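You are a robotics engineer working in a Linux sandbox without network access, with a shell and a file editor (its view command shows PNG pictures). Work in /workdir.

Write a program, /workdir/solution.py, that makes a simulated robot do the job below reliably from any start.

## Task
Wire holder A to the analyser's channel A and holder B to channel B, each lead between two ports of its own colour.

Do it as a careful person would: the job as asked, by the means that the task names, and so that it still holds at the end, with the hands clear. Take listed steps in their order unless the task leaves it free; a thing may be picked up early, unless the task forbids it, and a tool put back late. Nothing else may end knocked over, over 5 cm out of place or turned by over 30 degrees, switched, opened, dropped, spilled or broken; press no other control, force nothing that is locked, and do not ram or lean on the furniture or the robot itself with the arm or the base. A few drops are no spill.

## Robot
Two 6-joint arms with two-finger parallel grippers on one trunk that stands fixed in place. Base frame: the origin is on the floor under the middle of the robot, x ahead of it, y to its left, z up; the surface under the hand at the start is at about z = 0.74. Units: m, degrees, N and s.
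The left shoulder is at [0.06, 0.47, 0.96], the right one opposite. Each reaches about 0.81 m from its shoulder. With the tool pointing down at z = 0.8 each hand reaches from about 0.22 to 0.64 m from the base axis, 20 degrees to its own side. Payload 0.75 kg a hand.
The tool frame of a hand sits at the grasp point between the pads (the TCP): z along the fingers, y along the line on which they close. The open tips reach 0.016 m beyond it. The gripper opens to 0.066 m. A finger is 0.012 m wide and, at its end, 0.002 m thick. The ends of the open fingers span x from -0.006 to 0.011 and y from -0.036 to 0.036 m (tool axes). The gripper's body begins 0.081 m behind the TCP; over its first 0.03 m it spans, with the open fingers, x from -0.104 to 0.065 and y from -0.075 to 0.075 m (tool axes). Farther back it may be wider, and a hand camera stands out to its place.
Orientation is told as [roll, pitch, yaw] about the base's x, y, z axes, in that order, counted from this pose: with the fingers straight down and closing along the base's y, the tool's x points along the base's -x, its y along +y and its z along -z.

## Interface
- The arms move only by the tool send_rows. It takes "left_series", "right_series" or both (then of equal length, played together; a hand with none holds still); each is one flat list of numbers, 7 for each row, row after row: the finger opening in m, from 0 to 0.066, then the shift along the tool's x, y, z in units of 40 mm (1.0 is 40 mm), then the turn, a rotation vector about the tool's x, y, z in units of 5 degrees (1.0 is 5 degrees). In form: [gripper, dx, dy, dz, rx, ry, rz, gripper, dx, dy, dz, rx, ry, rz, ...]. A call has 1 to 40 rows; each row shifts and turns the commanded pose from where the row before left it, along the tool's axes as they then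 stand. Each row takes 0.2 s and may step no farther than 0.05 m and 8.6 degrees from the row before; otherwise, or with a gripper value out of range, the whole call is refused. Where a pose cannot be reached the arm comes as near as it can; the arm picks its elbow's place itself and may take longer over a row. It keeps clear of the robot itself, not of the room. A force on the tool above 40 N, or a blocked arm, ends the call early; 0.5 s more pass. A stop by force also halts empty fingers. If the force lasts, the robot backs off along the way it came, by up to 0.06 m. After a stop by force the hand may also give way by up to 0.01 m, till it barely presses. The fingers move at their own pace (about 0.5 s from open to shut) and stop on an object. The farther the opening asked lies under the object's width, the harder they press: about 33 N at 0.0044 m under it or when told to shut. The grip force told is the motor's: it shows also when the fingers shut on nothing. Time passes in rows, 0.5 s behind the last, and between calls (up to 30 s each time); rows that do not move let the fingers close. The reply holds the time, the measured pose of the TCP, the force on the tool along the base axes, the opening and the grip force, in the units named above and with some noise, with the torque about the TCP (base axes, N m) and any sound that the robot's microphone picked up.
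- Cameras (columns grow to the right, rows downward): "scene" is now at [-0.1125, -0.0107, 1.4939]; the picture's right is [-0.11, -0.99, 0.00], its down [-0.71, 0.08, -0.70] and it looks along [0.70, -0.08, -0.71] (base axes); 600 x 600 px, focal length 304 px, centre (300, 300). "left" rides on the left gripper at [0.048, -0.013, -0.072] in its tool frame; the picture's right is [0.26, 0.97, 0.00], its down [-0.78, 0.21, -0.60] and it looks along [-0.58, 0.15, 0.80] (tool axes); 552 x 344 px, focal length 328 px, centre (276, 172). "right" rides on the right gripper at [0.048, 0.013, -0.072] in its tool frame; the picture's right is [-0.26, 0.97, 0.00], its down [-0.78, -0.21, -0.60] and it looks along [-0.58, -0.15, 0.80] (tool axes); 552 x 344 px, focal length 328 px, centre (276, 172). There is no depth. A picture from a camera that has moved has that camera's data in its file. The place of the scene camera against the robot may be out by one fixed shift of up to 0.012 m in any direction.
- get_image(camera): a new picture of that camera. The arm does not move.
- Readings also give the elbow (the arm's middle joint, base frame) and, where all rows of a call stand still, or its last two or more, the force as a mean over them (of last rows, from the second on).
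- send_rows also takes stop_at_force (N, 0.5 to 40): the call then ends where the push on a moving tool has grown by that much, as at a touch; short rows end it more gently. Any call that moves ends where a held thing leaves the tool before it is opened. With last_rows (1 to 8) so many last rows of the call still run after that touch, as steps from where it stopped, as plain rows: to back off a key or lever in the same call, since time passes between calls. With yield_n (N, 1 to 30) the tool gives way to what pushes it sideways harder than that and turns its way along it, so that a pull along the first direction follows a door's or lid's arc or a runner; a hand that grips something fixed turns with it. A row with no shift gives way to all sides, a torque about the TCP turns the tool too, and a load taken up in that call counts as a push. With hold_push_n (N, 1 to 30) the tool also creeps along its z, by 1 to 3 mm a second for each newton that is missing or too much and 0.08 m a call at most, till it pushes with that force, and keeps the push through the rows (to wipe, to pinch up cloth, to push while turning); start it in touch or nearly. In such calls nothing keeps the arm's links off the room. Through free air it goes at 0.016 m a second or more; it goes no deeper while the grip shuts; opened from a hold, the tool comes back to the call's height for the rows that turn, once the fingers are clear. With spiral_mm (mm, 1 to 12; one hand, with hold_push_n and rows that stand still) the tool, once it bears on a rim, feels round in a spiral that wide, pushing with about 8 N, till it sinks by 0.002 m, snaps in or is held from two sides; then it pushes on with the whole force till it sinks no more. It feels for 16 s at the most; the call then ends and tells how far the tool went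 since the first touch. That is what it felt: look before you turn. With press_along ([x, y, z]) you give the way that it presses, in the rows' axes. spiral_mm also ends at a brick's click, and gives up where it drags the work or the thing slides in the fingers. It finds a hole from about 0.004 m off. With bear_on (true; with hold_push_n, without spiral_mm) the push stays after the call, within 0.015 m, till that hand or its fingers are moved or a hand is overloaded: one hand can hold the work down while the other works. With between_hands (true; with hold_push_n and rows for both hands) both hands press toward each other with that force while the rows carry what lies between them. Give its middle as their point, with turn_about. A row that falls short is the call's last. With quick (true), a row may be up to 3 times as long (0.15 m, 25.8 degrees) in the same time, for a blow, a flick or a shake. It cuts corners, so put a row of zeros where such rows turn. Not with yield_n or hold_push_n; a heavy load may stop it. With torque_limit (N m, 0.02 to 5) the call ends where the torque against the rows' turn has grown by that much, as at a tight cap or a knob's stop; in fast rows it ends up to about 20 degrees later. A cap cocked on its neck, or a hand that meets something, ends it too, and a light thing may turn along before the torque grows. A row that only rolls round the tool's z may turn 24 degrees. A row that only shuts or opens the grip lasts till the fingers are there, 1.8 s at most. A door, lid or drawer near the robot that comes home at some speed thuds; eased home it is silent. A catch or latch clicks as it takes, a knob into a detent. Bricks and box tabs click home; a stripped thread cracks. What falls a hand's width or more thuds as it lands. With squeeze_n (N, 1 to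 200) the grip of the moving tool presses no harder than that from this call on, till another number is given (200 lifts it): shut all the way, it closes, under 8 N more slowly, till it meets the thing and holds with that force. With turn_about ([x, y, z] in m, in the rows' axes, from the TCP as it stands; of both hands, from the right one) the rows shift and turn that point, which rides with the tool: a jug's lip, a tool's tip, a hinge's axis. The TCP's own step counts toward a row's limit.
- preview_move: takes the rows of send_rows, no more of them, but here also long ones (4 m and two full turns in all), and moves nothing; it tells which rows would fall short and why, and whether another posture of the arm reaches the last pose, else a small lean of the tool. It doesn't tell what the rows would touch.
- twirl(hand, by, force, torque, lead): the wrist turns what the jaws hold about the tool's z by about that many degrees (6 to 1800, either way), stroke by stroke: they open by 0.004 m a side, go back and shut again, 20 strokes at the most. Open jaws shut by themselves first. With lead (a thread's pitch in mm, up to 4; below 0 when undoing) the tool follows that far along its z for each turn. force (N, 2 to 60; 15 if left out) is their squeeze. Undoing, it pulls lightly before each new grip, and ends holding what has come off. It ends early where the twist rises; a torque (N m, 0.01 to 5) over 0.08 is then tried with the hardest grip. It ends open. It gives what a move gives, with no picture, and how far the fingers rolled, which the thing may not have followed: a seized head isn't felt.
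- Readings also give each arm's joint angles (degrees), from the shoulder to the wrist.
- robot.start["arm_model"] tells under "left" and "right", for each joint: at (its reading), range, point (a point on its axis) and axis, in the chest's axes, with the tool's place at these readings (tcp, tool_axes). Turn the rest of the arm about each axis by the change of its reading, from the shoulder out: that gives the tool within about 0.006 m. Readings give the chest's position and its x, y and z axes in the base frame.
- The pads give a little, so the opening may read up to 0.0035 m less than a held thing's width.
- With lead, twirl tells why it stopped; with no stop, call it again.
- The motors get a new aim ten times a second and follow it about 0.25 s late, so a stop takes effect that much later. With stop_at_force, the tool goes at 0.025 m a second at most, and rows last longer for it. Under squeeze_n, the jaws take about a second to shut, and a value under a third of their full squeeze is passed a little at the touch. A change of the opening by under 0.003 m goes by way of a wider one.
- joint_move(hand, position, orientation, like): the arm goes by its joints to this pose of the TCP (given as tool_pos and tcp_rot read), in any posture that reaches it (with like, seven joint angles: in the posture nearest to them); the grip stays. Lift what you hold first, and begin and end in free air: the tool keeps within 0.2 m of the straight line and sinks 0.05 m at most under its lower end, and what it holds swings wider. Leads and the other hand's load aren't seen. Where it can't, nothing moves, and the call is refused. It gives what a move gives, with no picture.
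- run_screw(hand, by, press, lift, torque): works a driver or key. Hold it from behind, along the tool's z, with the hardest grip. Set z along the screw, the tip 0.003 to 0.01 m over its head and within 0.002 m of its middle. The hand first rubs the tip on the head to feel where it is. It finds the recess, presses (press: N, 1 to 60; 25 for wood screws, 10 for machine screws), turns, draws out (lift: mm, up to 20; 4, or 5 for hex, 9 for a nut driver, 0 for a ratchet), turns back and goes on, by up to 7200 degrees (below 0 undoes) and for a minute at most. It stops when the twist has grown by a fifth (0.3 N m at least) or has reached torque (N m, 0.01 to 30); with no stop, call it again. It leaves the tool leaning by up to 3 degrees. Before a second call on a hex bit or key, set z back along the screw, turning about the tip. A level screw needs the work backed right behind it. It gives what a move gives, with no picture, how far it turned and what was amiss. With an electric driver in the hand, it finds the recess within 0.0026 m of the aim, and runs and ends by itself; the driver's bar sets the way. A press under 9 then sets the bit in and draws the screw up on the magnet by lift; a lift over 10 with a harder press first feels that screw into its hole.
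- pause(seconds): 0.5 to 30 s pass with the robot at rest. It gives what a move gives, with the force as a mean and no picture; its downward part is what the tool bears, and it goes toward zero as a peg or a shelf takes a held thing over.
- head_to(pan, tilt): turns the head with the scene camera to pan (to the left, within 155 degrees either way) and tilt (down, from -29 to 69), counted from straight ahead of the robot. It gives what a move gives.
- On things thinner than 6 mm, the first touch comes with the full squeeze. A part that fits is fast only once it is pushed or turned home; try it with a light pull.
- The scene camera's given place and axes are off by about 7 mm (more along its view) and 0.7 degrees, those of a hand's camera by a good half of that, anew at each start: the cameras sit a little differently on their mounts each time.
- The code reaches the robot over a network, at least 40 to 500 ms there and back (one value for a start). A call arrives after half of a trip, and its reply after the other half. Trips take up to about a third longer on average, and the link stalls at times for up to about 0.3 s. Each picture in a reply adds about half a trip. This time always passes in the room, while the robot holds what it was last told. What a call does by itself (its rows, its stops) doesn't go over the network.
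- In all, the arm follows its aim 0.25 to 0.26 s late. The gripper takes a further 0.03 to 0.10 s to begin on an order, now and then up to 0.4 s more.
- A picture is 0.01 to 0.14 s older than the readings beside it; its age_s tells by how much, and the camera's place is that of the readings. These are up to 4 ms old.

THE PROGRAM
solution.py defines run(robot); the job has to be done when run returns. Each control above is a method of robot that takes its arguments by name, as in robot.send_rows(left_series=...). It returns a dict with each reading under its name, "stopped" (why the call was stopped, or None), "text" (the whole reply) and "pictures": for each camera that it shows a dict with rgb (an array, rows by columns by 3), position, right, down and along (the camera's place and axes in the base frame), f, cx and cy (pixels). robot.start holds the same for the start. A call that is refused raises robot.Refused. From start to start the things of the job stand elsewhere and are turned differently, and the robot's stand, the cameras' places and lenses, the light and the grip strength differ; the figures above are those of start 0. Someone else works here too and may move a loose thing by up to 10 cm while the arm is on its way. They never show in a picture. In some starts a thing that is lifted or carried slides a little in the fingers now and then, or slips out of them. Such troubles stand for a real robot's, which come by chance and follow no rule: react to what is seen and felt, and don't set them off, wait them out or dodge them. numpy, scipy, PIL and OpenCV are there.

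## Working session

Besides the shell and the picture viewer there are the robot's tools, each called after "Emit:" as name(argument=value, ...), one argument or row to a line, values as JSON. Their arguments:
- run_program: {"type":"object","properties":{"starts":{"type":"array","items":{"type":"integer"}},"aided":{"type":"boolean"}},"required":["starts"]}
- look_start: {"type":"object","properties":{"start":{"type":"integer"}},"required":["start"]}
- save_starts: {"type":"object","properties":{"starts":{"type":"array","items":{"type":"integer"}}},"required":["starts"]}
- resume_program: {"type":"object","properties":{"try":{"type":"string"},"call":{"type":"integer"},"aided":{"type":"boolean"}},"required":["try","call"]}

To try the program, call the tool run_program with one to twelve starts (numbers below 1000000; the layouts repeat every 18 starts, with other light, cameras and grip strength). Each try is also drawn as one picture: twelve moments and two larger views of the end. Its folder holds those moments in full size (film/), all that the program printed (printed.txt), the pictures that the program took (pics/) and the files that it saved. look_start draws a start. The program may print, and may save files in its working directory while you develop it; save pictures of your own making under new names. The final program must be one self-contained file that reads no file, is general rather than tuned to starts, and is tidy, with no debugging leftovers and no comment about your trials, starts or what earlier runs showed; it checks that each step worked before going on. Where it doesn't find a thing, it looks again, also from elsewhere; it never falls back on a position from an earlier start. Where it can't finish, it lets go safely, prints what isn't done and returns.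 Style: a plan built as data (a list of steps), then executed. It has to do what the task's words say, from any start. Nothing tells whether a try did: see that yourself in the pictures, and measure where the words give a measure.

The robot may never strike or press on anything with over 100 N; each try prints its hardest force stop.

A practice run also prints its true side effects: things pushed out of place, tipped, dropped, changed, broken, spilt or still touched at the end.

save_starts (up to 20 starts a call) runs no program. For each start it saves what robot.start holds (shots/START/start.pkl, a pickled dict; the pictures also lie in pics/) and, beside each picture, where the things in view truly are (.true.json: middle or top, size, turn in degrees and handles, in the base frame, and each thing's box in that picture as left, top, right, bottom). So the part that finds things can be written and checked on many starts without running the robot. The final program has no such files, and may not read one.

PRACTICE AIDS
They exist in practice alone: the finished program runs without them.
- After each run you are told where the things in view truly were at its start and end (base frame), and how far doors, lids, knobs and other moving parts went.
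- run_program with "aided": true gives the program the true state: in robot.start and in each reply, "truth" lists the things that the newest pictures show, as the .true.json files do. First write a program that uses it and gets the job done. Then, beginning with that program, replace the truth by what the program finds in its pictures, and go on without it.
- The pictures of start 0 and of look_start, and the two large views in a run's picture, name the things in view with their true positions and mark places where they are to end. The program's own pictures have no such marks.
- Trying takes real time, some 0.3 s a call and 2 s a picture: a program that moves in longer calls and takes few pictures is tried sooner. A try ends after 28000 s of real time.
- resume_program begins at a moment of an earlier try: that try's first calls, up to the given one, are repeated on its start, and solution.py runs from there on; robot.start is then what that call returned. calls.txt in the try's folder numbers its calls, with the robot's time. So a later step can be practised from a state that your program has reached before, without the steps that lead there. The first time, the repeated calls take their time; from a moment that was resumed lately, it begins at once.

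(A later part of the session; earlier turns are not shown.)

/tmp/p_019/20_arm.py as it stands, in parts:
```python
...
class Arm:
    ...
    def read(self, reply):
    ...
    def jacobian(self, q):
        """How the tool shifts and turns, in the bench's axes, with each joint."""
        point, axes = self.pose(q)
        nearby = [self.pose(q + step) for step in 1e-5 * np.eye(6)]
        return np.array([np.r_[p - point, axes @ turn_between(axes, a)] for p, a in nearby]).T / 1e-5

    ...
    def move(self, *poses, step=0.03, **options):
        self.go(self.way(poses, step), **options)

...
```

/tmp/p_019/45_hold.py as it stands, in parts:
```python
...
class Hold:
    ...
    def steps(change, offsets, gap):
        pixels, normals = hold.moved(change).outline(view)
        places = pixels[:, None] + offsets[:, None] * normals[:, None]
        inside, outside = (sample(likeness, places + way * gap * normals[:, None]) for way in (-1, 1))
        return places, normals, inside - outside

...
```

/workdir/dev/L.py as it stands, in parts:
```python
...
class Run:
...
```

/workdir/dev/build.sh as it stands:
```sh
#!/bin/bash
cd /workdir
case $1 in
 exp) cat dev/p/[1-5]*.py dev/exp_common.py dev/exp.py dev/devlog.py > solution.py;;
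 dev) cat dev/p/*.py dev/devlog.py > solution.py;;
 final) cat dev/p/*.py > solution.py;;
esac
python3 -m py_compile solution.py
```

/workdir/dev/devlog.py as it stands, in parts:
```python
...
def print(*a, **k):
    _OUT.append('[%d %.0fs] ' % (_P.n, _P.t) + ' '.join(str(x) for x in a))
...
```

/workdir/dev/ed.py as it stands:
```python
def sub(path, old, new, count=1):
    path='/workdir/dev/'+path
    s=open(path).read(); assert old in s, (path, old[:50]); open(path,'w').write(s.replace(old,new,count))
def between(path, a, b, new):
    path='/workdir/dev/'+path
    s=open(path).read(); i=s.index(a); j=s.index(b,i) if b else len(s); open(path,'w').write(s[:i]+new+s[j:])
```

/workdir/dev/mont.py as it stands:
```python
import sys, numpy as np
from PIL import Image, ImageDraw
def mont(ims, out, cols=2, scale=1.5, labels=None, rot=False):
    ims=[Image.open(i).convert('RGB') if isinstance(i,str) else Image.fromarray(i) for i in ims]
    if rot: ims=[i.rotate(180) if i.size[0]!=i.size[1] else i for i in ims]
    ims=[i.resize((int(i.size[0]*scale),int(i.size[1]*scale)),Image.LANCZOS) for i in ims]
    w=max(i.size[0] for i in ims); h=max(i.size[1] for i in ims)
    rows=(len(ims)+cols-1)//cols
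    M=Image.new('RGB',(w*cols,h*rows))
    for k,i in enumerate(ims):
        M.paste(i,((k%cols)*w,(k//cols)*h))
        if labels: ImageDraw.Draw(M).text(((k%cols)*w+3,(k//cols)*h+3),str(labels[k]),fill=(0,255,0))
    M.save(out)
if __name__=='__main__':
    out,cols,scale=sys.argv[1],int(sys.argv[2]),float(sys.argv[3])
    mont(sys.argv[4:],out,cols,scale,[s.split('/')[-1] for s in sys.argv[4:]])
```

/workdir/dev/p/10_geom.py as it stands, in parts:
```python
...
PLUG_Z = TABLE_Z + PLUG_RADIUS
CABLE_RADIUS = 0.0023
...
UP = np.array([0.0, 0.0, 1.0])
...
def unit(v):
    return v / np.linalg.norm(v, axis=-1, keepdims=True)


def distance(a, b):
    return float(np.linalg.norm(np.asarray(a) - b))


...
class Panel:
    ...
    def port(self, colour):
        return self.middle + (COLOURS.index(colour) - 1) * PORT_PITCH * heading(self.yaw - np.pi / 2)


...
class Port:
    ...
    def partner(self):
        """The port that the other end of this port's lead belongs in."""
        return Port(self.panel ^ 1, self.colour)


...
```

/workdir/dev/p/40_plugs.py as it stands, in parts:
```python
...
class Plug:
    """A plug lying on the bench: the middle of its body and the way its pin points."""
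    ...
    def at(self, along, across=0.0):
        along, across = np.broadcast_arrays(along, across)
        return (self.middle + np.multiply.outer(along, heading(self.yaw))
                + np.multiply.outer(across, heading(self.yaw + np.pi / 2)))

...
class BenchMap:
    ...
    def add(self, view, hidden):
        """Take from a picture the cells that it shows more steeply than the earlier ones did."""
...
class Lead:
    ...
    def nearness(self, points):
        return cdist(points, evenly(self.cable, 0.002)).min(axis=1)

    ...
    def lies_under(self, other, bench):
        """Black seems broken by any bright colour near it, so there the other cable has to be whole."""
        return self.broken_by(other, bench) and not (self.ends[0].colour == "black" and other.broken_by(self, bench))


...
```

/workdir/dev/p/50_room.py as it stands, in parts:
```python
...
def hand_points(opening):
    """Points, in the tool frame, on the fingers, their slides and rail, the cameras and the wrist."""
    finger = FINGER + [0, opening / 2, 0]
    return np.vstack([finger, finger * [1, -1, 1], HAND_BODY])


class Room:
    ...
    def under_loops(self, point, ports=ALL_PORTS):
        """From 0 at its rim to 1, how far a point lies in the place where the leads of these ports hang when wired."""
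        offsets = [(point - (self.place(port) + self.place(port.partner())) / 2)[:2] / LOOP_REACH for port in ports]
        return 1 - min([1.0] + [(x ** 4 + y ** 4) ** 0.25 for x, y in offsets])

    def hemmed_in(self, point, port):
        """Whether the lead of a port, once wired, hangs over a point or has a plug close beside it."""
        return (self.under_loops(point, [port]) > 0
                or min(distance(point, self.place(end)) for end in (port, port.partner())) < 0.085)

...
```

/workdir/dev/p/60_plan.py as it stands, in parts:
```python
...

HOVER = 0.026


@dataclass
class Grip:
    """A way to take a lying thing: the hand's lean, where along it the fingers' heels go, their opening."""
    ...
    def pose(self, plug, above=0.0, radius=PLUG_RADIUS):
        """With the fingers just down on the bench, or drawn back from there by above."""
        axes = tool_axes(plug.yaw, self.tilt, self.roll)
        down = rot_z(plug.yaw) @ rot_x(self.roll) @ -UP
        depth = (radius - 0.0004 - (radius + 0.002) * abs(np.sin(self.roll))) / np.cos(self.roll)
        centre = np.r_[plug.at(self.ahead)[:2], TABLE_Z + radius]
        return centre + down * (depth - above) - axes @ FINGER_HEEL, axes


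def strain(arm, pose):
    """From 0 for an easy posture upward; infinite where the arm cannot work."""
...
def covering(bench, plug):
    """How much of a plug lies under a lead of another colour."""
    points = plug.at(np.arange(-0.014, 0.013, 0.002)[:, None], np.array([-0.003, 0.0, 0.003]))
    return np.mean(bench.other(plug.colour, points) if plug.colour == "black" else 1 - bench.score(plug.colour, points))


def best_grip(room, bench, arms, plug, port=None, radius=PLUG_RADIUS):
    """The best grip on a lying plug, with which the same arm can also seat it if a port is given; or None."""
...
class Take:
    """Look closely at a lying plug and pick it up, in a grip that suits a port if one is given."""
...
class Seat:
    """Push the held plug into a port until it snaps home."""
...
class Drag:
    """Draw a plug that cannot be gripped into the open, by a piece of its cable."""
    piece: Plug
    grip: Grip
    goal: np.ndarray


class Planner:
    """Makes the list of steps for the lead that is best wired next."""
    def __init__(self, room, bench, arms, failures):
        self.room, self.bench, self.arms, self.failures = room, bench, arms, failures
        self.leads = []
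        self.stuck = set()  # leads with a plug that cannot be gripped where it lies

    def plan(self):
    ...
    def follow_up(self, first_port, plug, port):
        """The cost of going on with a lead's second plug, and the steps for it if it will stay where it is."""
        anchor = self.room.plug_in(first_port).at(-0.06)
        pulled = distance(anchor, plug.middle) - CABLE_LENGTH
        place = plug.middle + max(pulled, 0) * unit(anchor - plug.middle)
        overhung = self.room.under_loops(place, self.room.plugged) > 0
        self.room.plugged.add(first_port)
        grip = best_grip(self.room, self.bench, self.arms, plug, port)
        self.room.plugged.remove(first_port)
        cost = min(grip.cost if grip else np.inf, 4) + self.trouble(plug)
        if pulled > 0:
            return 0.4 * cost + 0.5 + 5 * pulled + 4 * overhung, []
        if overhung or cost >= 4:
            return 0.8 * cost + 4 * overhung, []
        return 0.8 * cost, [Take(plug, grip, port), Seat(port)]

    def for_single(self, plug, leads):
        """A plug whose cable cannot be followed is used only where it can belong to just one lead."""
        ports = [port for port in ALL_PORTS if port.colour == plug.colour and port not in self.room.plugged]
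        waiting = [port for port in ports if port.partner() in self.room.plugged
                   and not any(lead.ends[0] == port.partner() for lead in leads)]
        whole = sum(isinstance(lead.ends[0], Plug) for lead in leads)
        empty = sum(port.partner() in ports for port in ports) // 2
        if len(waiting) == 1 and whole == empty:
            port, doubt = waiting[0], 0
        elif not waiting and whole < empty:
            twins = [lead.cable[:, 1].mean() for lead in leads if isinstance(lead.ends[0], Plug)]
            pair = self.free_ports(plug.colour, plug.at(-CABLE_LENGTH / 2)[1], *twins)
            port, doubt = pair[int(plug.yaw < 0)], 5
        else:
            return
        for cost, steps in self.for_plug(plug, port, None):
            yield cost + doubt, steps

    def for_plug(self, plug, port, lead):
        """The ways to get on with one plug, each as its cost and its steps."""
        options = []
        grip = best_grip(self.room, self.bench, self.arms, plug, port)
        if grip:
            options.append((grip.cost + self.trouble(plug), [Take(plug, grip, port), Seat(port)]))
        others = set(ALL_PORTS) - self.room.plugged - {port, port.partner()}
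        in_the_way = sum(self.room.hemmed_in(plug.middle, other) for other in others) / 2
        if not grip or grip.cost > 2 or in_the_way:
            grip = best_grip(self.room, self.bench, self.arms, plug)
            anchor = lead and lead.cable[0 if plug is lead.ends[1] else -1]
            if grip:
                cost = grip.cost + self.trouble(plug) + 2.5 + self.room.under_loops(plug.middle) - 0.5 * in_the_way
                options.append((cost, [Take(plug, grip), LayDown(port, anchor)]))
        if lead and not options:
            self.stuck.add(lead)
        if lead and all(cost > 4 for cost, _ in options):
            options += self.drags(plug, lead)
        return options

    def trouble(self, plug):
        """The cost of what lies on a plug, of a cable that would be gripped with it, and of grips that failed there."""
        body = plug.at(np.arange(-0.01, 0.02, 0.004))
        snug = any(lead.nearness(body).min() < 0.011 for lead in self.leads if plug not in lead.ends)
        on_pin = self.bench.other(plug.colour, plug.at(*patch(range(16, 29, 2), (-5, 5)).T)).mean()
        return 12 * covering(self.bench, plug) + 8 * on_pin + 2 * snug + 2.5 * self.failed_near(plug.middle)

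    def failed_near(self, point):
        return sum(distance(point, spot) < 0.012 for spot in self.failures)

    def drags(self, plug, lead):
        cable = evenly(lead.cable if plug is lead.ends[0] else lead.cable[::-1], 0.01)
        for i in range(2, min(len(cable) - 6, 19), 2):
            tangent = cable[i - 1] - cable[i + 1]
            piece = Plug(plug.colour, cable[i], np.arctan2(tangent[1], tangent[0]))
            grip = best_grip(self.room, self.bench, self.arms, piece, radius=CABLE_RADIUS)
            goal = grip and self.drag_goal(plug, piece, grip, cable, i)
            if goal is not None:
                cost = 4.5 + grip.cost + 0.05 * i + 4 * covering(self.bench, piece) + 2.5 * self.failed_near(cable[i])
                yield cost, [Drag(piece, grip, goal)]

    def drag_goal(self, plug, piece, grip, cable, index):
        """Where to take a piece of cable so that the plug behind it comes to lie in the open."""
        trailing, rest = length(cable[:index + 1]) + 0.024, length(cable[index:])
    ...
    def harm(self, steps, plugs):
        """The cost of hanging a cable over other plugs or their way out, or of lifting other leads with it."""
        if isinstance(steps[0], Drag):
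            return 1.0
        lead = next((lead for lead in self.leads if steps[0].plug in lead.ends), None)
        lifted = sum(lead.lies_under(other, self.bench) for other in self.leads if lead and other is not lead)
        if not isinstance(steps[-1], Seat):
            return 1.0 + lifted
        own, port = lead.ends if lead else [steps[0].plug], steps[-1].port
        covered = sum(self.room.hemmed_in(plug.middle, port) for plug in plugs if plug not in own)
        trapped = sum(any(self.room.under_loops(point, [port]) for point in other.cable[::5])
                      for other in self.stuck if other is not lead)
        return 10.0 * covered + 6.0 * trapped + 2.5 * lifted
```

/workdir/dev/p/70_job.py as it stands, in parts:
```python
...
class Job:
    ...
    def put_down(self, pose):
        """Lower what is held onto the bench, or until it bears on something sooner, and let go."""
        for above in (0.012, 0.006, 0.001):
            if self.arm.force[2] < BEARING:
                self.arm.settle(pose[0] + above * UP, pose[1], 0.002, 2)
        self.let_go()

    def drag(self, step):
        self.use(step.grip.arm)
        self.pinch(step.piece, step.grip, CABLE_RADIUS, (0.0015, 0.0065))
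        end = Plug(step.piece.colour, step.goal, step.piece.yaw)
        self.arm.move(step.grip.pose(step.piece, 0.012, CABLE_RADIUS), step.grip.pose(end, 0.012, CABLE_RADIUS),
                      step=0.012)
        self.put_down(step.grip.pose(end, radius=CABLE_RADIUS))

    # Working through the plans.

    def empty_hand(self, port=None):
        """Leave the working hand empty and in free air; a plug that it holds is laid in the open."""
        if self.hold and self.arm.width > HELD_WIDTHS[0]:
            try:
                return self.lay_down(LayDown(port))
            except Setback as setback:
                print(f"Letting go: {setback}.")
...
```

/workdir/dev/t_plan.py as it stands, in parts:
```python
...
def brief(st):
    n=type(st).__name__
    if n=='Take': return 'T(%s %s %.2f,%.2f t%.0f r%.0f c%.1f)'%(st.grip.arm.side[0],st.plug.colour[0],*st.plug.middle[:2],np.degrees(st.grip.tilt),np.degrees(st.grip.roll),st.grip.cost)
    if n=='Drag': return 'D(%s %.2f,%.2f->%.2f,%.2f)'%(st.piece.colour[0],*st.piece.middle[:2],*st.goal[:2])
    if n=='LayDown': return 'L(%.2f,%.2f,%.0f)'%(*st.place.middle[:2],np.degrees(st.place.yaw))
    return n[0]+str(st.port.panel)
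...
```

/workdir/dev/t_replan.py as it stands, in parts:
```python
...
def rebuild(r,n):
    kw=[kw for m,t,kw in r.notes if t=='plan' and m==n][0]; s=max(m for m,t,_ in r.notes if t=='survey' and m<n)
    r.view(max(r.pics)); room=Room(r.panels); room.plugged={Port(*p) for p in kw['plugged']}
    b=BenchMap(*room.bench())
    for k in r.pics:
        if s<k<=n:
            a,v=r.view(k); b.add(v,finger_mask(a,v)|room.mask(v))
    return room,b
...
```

View /tmp/a.png

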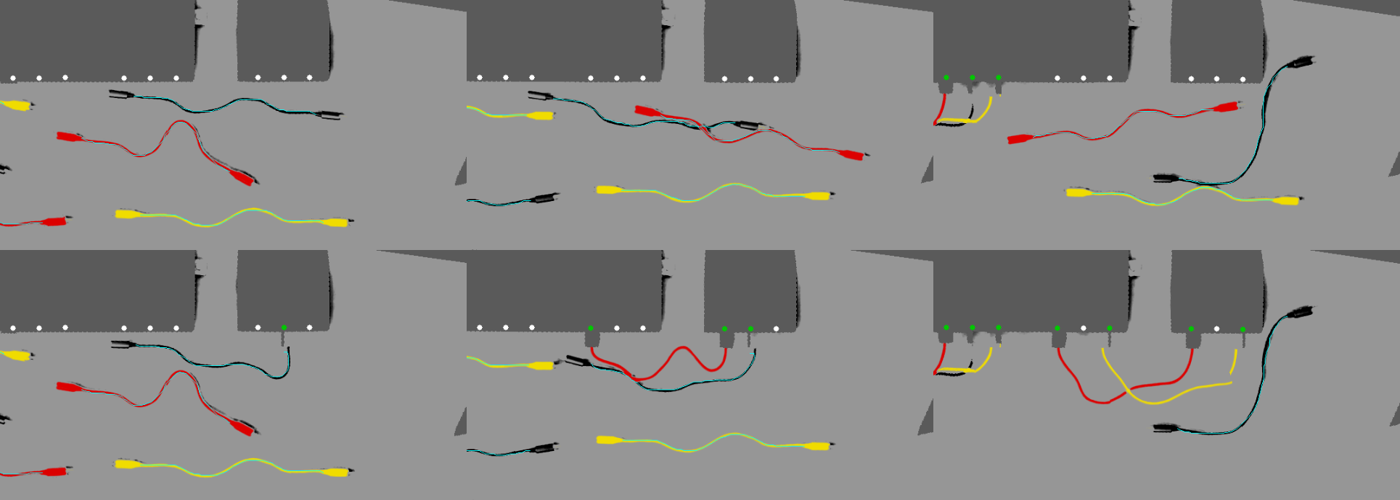

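```bash
cd /workdir/dev; cp -r p p_022; python3 - <<'E'
from ed import *
sub('p/60_plan.py','''        if lead and not options:
            self.stuck.add(lead)
        if lead and all(cost > 4 for cost, _ in options):
            options += self.drags(plug, lead)
''','''        if lead and all(cost > 4 for cost, _ in options):
            self.stuck.add(lead)
            options += self.drags(plug, lead)
''')
sub('p/60_plan.py','# leads with a plug that cannot be gripped where it lies','# leads with a plug that is hard to grip where it lies')
between('p/60_plan.py','        place = plug.middle + max(pulled','    def for_single','''        self.room.plugged.add(first_port)
        grip = best_grip(self.room, self.bench, self.arms, plug, port)
        self.room.plugged.remove(first_port)
        cost = min(grip.cost if grip else np.inf, 4) + self.trouble(plug)
        if pulled > 0:
            place = plug.middle + pulled * unit(anchor - plug.middle)
            trapped = any(self.room.hemmed_in(place, other) for other in self.room.plugged)
            return 0.4 * cost + 0.5 + 5 * pulled + 7 * trapped, []
        overhung = self.room.under_loops(plug.middle, self.room.plugged) > 0
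        if overhung or cost >= 4:
            return 0.8 * cost + 4 * overhung, []
        return 0.8 * cost, [Take(plug, grip, port), Seat(port)]

''')
sub('p/60_plan.py','''    piece: Plug
    grip: Grip
    goal: np.ndarray
''','''    piece: Plug
    grip: Grip
    goal: np.ndarray
    height: float
''')
sub('p/60_plan.py','''                cost = 4.5 + grip.cost + 0.05 * i + 4 * covering(self.bench, piece) + 2.5 * self.failed_near(cable[i])
                yield cost, [Drag(piece, grip, goal)]
''','''                cost = 4.5 + grip.cost + 0.05 * i + 4 * covering(self.bench, piece) + 2.5 * self.failed_near(cable[i])
                wired = [port for port in self.room.plugged if port.partner() in self.room.plugged]
                overhung = any(self.room.under_loops(point, wired) for point in np.linspace(cable[i], goal, 5))
                yield cost + 1.5 * overhung, [Drag(piece, grip, goal, ABOVE_LOOPS if overhung else 0.012)]
''')
sub('p/60_plan.py','HOVER = 0.026\n','HOVER = 0.026\nABOVE_LOOPS = 0.052\n')
sub('p/60_plan.py','''        lifted = sum(lead.lies_under(other, self.bench) for other in self.leads if lead and other is not lead)
''','''        lifted = sum(1 + 2 * (other.nearness([steps[0].plug.at(-0.02)])[0] < 0.015)  # it would catch on the plug
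                     for other in self.leads if lead and other is not lead and lead.lies_under(other, self.bench))
''')
between('p/70_job.py','        end = Plug(step.piece.colour, step.goal','    # Working through','''        start, end = (step.grip.pose(Plug(step.piece.colour, place, step.piece.yaw), radius=CABLE_RADIUS)
                      for place in (step.piece.middle, step.goal))
        self.arm.move(*((point + step.height * UP, axes) for point, axes in (start, end)), step=0.012)
        self.put_down(end)

''')
E
awk 'length>120' p/*.py
cat > t_cmp.py <<'E'
from L import *
from t_replan import rebuild
from t_plan import brief
import re, multiprocessing as mp
def one(p):
    r=Run(p); txt=open(f'/workdir/runs/{p}/out.txt').read().split('\n'); out=[]
    for l in txt:
        if 'PLAN' not in l: continue
        n=int(l[1:].split()[0]); room,b=rebuild(r,n); P=Planner(room,b,list(r.arms.values()),[])
        P.find_place=lambda *a: True
        st=P.plan(); new=' '.join('L' if isinstance(s,LayDown) else brief(s) for s in st)
        m=re.search(r'(Take|Drag)\((\w+) \[\s*(\S+)\s+(\S+)\s*\]',l)
        if not m or not st: continue
        pt=np.array([float(m.group(3)),float(m.group(4)),PLUG_Z]); s0=st[0]
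        same=distance((s0.plug if isinstance(s0,Take) else s0.piece).middle,pt)<0.006 and ('LayDown' in l)==isinstance(st[-1],LayDown)
        if not same: out.append(f"{p[9:]}@{n} {m.group(1)[0]} {m.group(2)[0]} {pt[0]:.2f},{pt[1]:.2f} {'L' if 'LayDown' in l else 'S'} => {new}")
        else: out.append(None)
    return out
if __name__=='__main__':
    ps=sorted(os.path.basename(p) for g in sys.argv[1:] for p in glob.glob('/workdir/runs/'+g))
    with mp.Pool(2) as P: res=[x for o in P.map(one,ps,1) for x in o]
    print(len(res)); print('\n'.join(x[:120] for x in res if x))
E
timeout 575 python3 t_cmp.py '022_*'
```

```text
123
402@494 T r 0.49,-0.53 S => T(r r 0.47,-0.20 t26 r-21 c2.0) L
404@474 T b 0.41,0.35 S => T(r y 0.26,-0.34 t11 r27 c5.0) S2
404@563 T y 0.28,0.20 S => T(r y 0.26,-0.34 t11 r27 c5.1) S2
404@618 D y 0.38,0.16 S => T(r y 0.26,-0.34 t11 r27 c5.4) S2
404@685 D y 0.39,0.18 S => T(r y 0.26,-0.34 t11 r27 c5.2) S2
404@1298 T y 0.41,0.18 L => T(r y 0.26,-0.34 t11 r27 c4.8) S2
404@1343 D y 0.21,-0.38 S => T(r y 0.26,-0.34 t11 r27 c4.3) S2
404@1460 D y 0.43,0.17 S => T(l y 0.40,0.18 t-14 r0 c2.9) L
405@210 T y 0.30,-0.15 S => D(b 0.45,-0.27->0.36,-0.41)
405@299 D b 0.45,-0.27 S => T(r b 0.49,-0.14 t5 r-33 c3.7) L
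405@390 T y 0.45,-0.24 S => T(l b 0.37,0.05 t18 r0 c0.0) L
406@104 T r 0.34,-0.65 S => T(l y 0.40,0.14 t11 r-8 c0.3) L
406@190 T b 0.38,-0.49 S => T(l y 0.40,0.14 t11 r-8 c0.3) L
406@245 T y 0.28,-0.27 S => T(r b 0.41,-0.22 t11 r-33 c5.6) S2
406@373 D b 0.37,-0.38 S => T(l y 0.40,0.14 t11 r-8 c0.3) L
414@560 T y 0.33,-0.18 S => T(r b 0.35,-0.31 t18 r8 c0.2) S2
414@646 T b 0.35,-0.31 S => T(r b 0.53,-0.52 t-14 r0 c2.7) L
```

```bash
cd /workdir/dev; python3 - <<'E'
from L import *
r=Run('022_start404'); a=r.arms['right']
for n in (661,662,1254,1255):
    a.read(r.log[n][2]); P,R=a.pose(); pts=P+hand_points(a.width)@R.T; d=r.room.distance(pts); i=d.argmin()
    print(n,'clear',d[i].round(4),hand_points(a.width)[i],pts[i],'lowest',pts[:,2].min().round(4),np.degrees(a.q).round(0),r.log[n][2]['right_torque'],r.log[n][2]['right_elbow'])
print(r.log[662][2]['stopped'])
g=Grip(a,np.radians(11),np.radians(27),-0.01,0.023); pl=Plug('yellow',np.array([0.263,-0.345,PLUG_Z]),np.radians(10)); print(g.pose(pl)[0], strain(a,g.pose(pl)))
print(np.linalg.svd(a.jacobian(a.q))[1])
# all grips near the deck in earlier runs
import re
for p in sorted(glob.glob('/workdir/runs/0[12]*/out.txt')):
    for l in open(p):
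        m=re.search(r'pinched \[\s*(\S+)\s+(\S+)',l)
        if m and float(m.group(1))<0.268: print(p[14:26],l.strip()[:100]) if ' r0 ' not in l and ' r8 ' not in l and ' r-8 ' not in l else None
E
```

```text
661 clear 0.0099 [ 0.064  0.024 -0.09 ] [ 0.1845 -0.3816  0.8429] lowest 0.7429 [  6.  14. 157.  97.  28. -95.] [0.06, -0.02, 0.06] [0.1893, -0.4573, 1.2351]
662 clear 0.0083 [ 0.064  0.024 -0.09 ] [ 0.1832 -0.381   0.841 ] lowest 0.7408 [  6.  15. 157.  98.  28. -96.] [-0.11, 0.17, 0.04] [0.1919, -0.4535, 1.2324]
1254 clear 0.0097 [ 0.064  0.024 -0.09 ] [ 0.1843 -0.3815  0.8427] lowest 0.7424 [  6.  15. 157.  97.  28. -94.] [-0.04, -0.01, 0.03] [0.1907, -0.4555, 1.2341]
1255 clear 0.009 [ 0.064  0.024 -0.09 ] [ 0.184  -0.3817  0.8408] lowest 0.7409 [  6.  15. 157.  98.  28. -96.] [-0.39, 0.19, -0.05] [0.197, -0.4562, 1.2331]
stopped in row 2 (right hand): the force on the tool passed its limit at 46 N (the readings are from after the stop); the commanded pose is now the measured one
[ 0.2591 -0.3526  0.7594] 0.1433904357632055
[1.7393 1.5069 1.0246 0.2133 0.1408 0.0532]
010_start3/o [222 362s]    pinched [ 0.2376 -0.1808  0.746 ] w0.0102 t18 r15 err [ 1.1 -0.2 -0.9]
014_start10/ [442 756s]    pinched [0.2207 0.1472 0.746 ] w0.0107 t18 r15 err [-0.7 -0.4 -0.4]
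014_start12/ [527 720s]    pinched [ 0.2229 -0.0349  0.746 ] w0.0109 t18 r15 err [0.5 0.7 0.6]
014_start12/ [562 765s]    pinched [ 0.2279 -0.3649  0.746 ] w0.0105 t11 r-15 err [1.9 0.5 0.3]
015_start15/ [302 454s]    pinched [0.2302 0.2703 0.746 ] w0.0106 t18 r15 err [ 1.8 -0.6  1.9]
016_start111 [303 415s]    pinched [ 0.2346 -0.1796  0.746 ] w0.0103 t18 r15 err [1.  0.6 0.1]
017_start201 [312 419s]    pinched [ 0.237  -0.1817  0.746 ] w0.0102 t18 r15 err [ 0.3  0.3 -1.2]
017_start208 [316 575s]    pinched [0.2244 0.1457 0.746 ] w0.0107 t18 r15 err [ 0.7 -0.9  1.2]
018_start210 [536 765s]    pinched [ 0.223  -0.0348  0.746 ] w0.0106 t18 r21 err [1.1 1.1 2.6]
018_start210 [569 809s]    pinched [ 0.231  -0.3638  0.746 ] w0.0107 t11 r-15 err [4.8 0.8 3.1]
018_start213 [221 389s]    pinched [0.2344 0.2702 0.746 ] w0.0108 t18 r15 err [ 2.5 -1.7  2.6]
018_start226 [614 837s]    pinched [0.2207 0.1441 0.746 ] w0.0108 t11 r15 err [0.7 0.4 0.2]
019_start300 [662 897s]    pinched [ 0.2231 -0.036   0.746 ] w0.0107 t18 r21 err [1.1 1.  2.5]
019_start300 [717 969s]    pinched [ 0.2251 -0.365   0.746 ] w0.0102 t11 r-15 err [ 0.3 -0.7  0.7]
019_start303 [256 353s]    pinched [0.2327 0.2702 0.746 ] w0.0108 t18 r15 err [ 1.  -0.   2.4]
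021_start309 [341 507s]    pinched [ 0.235  -0.1813  0.746 ] w0.0105 t18 r15 err [ 0.3  0.8 -0.1]
021_start314 [419 588s]    pinched [ 0.2663 -0.3425  0.746 ] w0.0105 t11 r27 err [ 2.8 -1.3  1.9]
021_start316 [522 764s]    pinched [0.2206 0.1469 0.746 ] w0.0105 t11 r15 err [ 0.4 -1.5  1. ]
021_start318 [430 623s]    pinched [ 0.2228 -0.0356  0.746 ] w0.0106 t18 r21 err [2.3 0.6 3.3]
021_start318 [463 667s]    pinched [ 0.2268 -0.3636  0.746 ] w0.0106 t11 r-15 err [1.9 0.1 1.7]
022_start406 [545 757s]    pinched [0.2222 0.1454 0.746 ] w0.0108 t11 r15 err [ 0.6 -1.  -0. ]
022_start408 [432 586s]    pinched [ 0.2225 -0.0357  0.746 ] w0.0102 t18 r21 err [2.  0.2 3.1]
022_start408 [465 628s]    pinched [ 0.2285 -0.3617  0.746 ] w0.0106 t11 r-15 err [2.2 0.3 1.9]
022_start411 [321 510s]    pinched [0.2327 0.2693 0.746 ] w0.0104 t18 r15 err [ 2.  -0.8  2.3]
```

```bash
cd /workdir/dev; python3 - <<'E'
from ed import *
sub('p/60_plan.py','''        depth = (radius - 0.0004 - (radius + 0.002) * abs(np.sin(self.roll))) / np.cos(self.roll)
''','''        shut, wide = (np.array([radius, self.opening / 2]) + 0.002) * abs(np.sin(self.roll))  # one finger is lower
        depth = (radius - 0.0004 - max(shut, wide - 0.001)) / np.cos(self.roll)
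''')
E
awk 'length>120' p/*.py; ./build.sh dev
```

```text
(no output)
```

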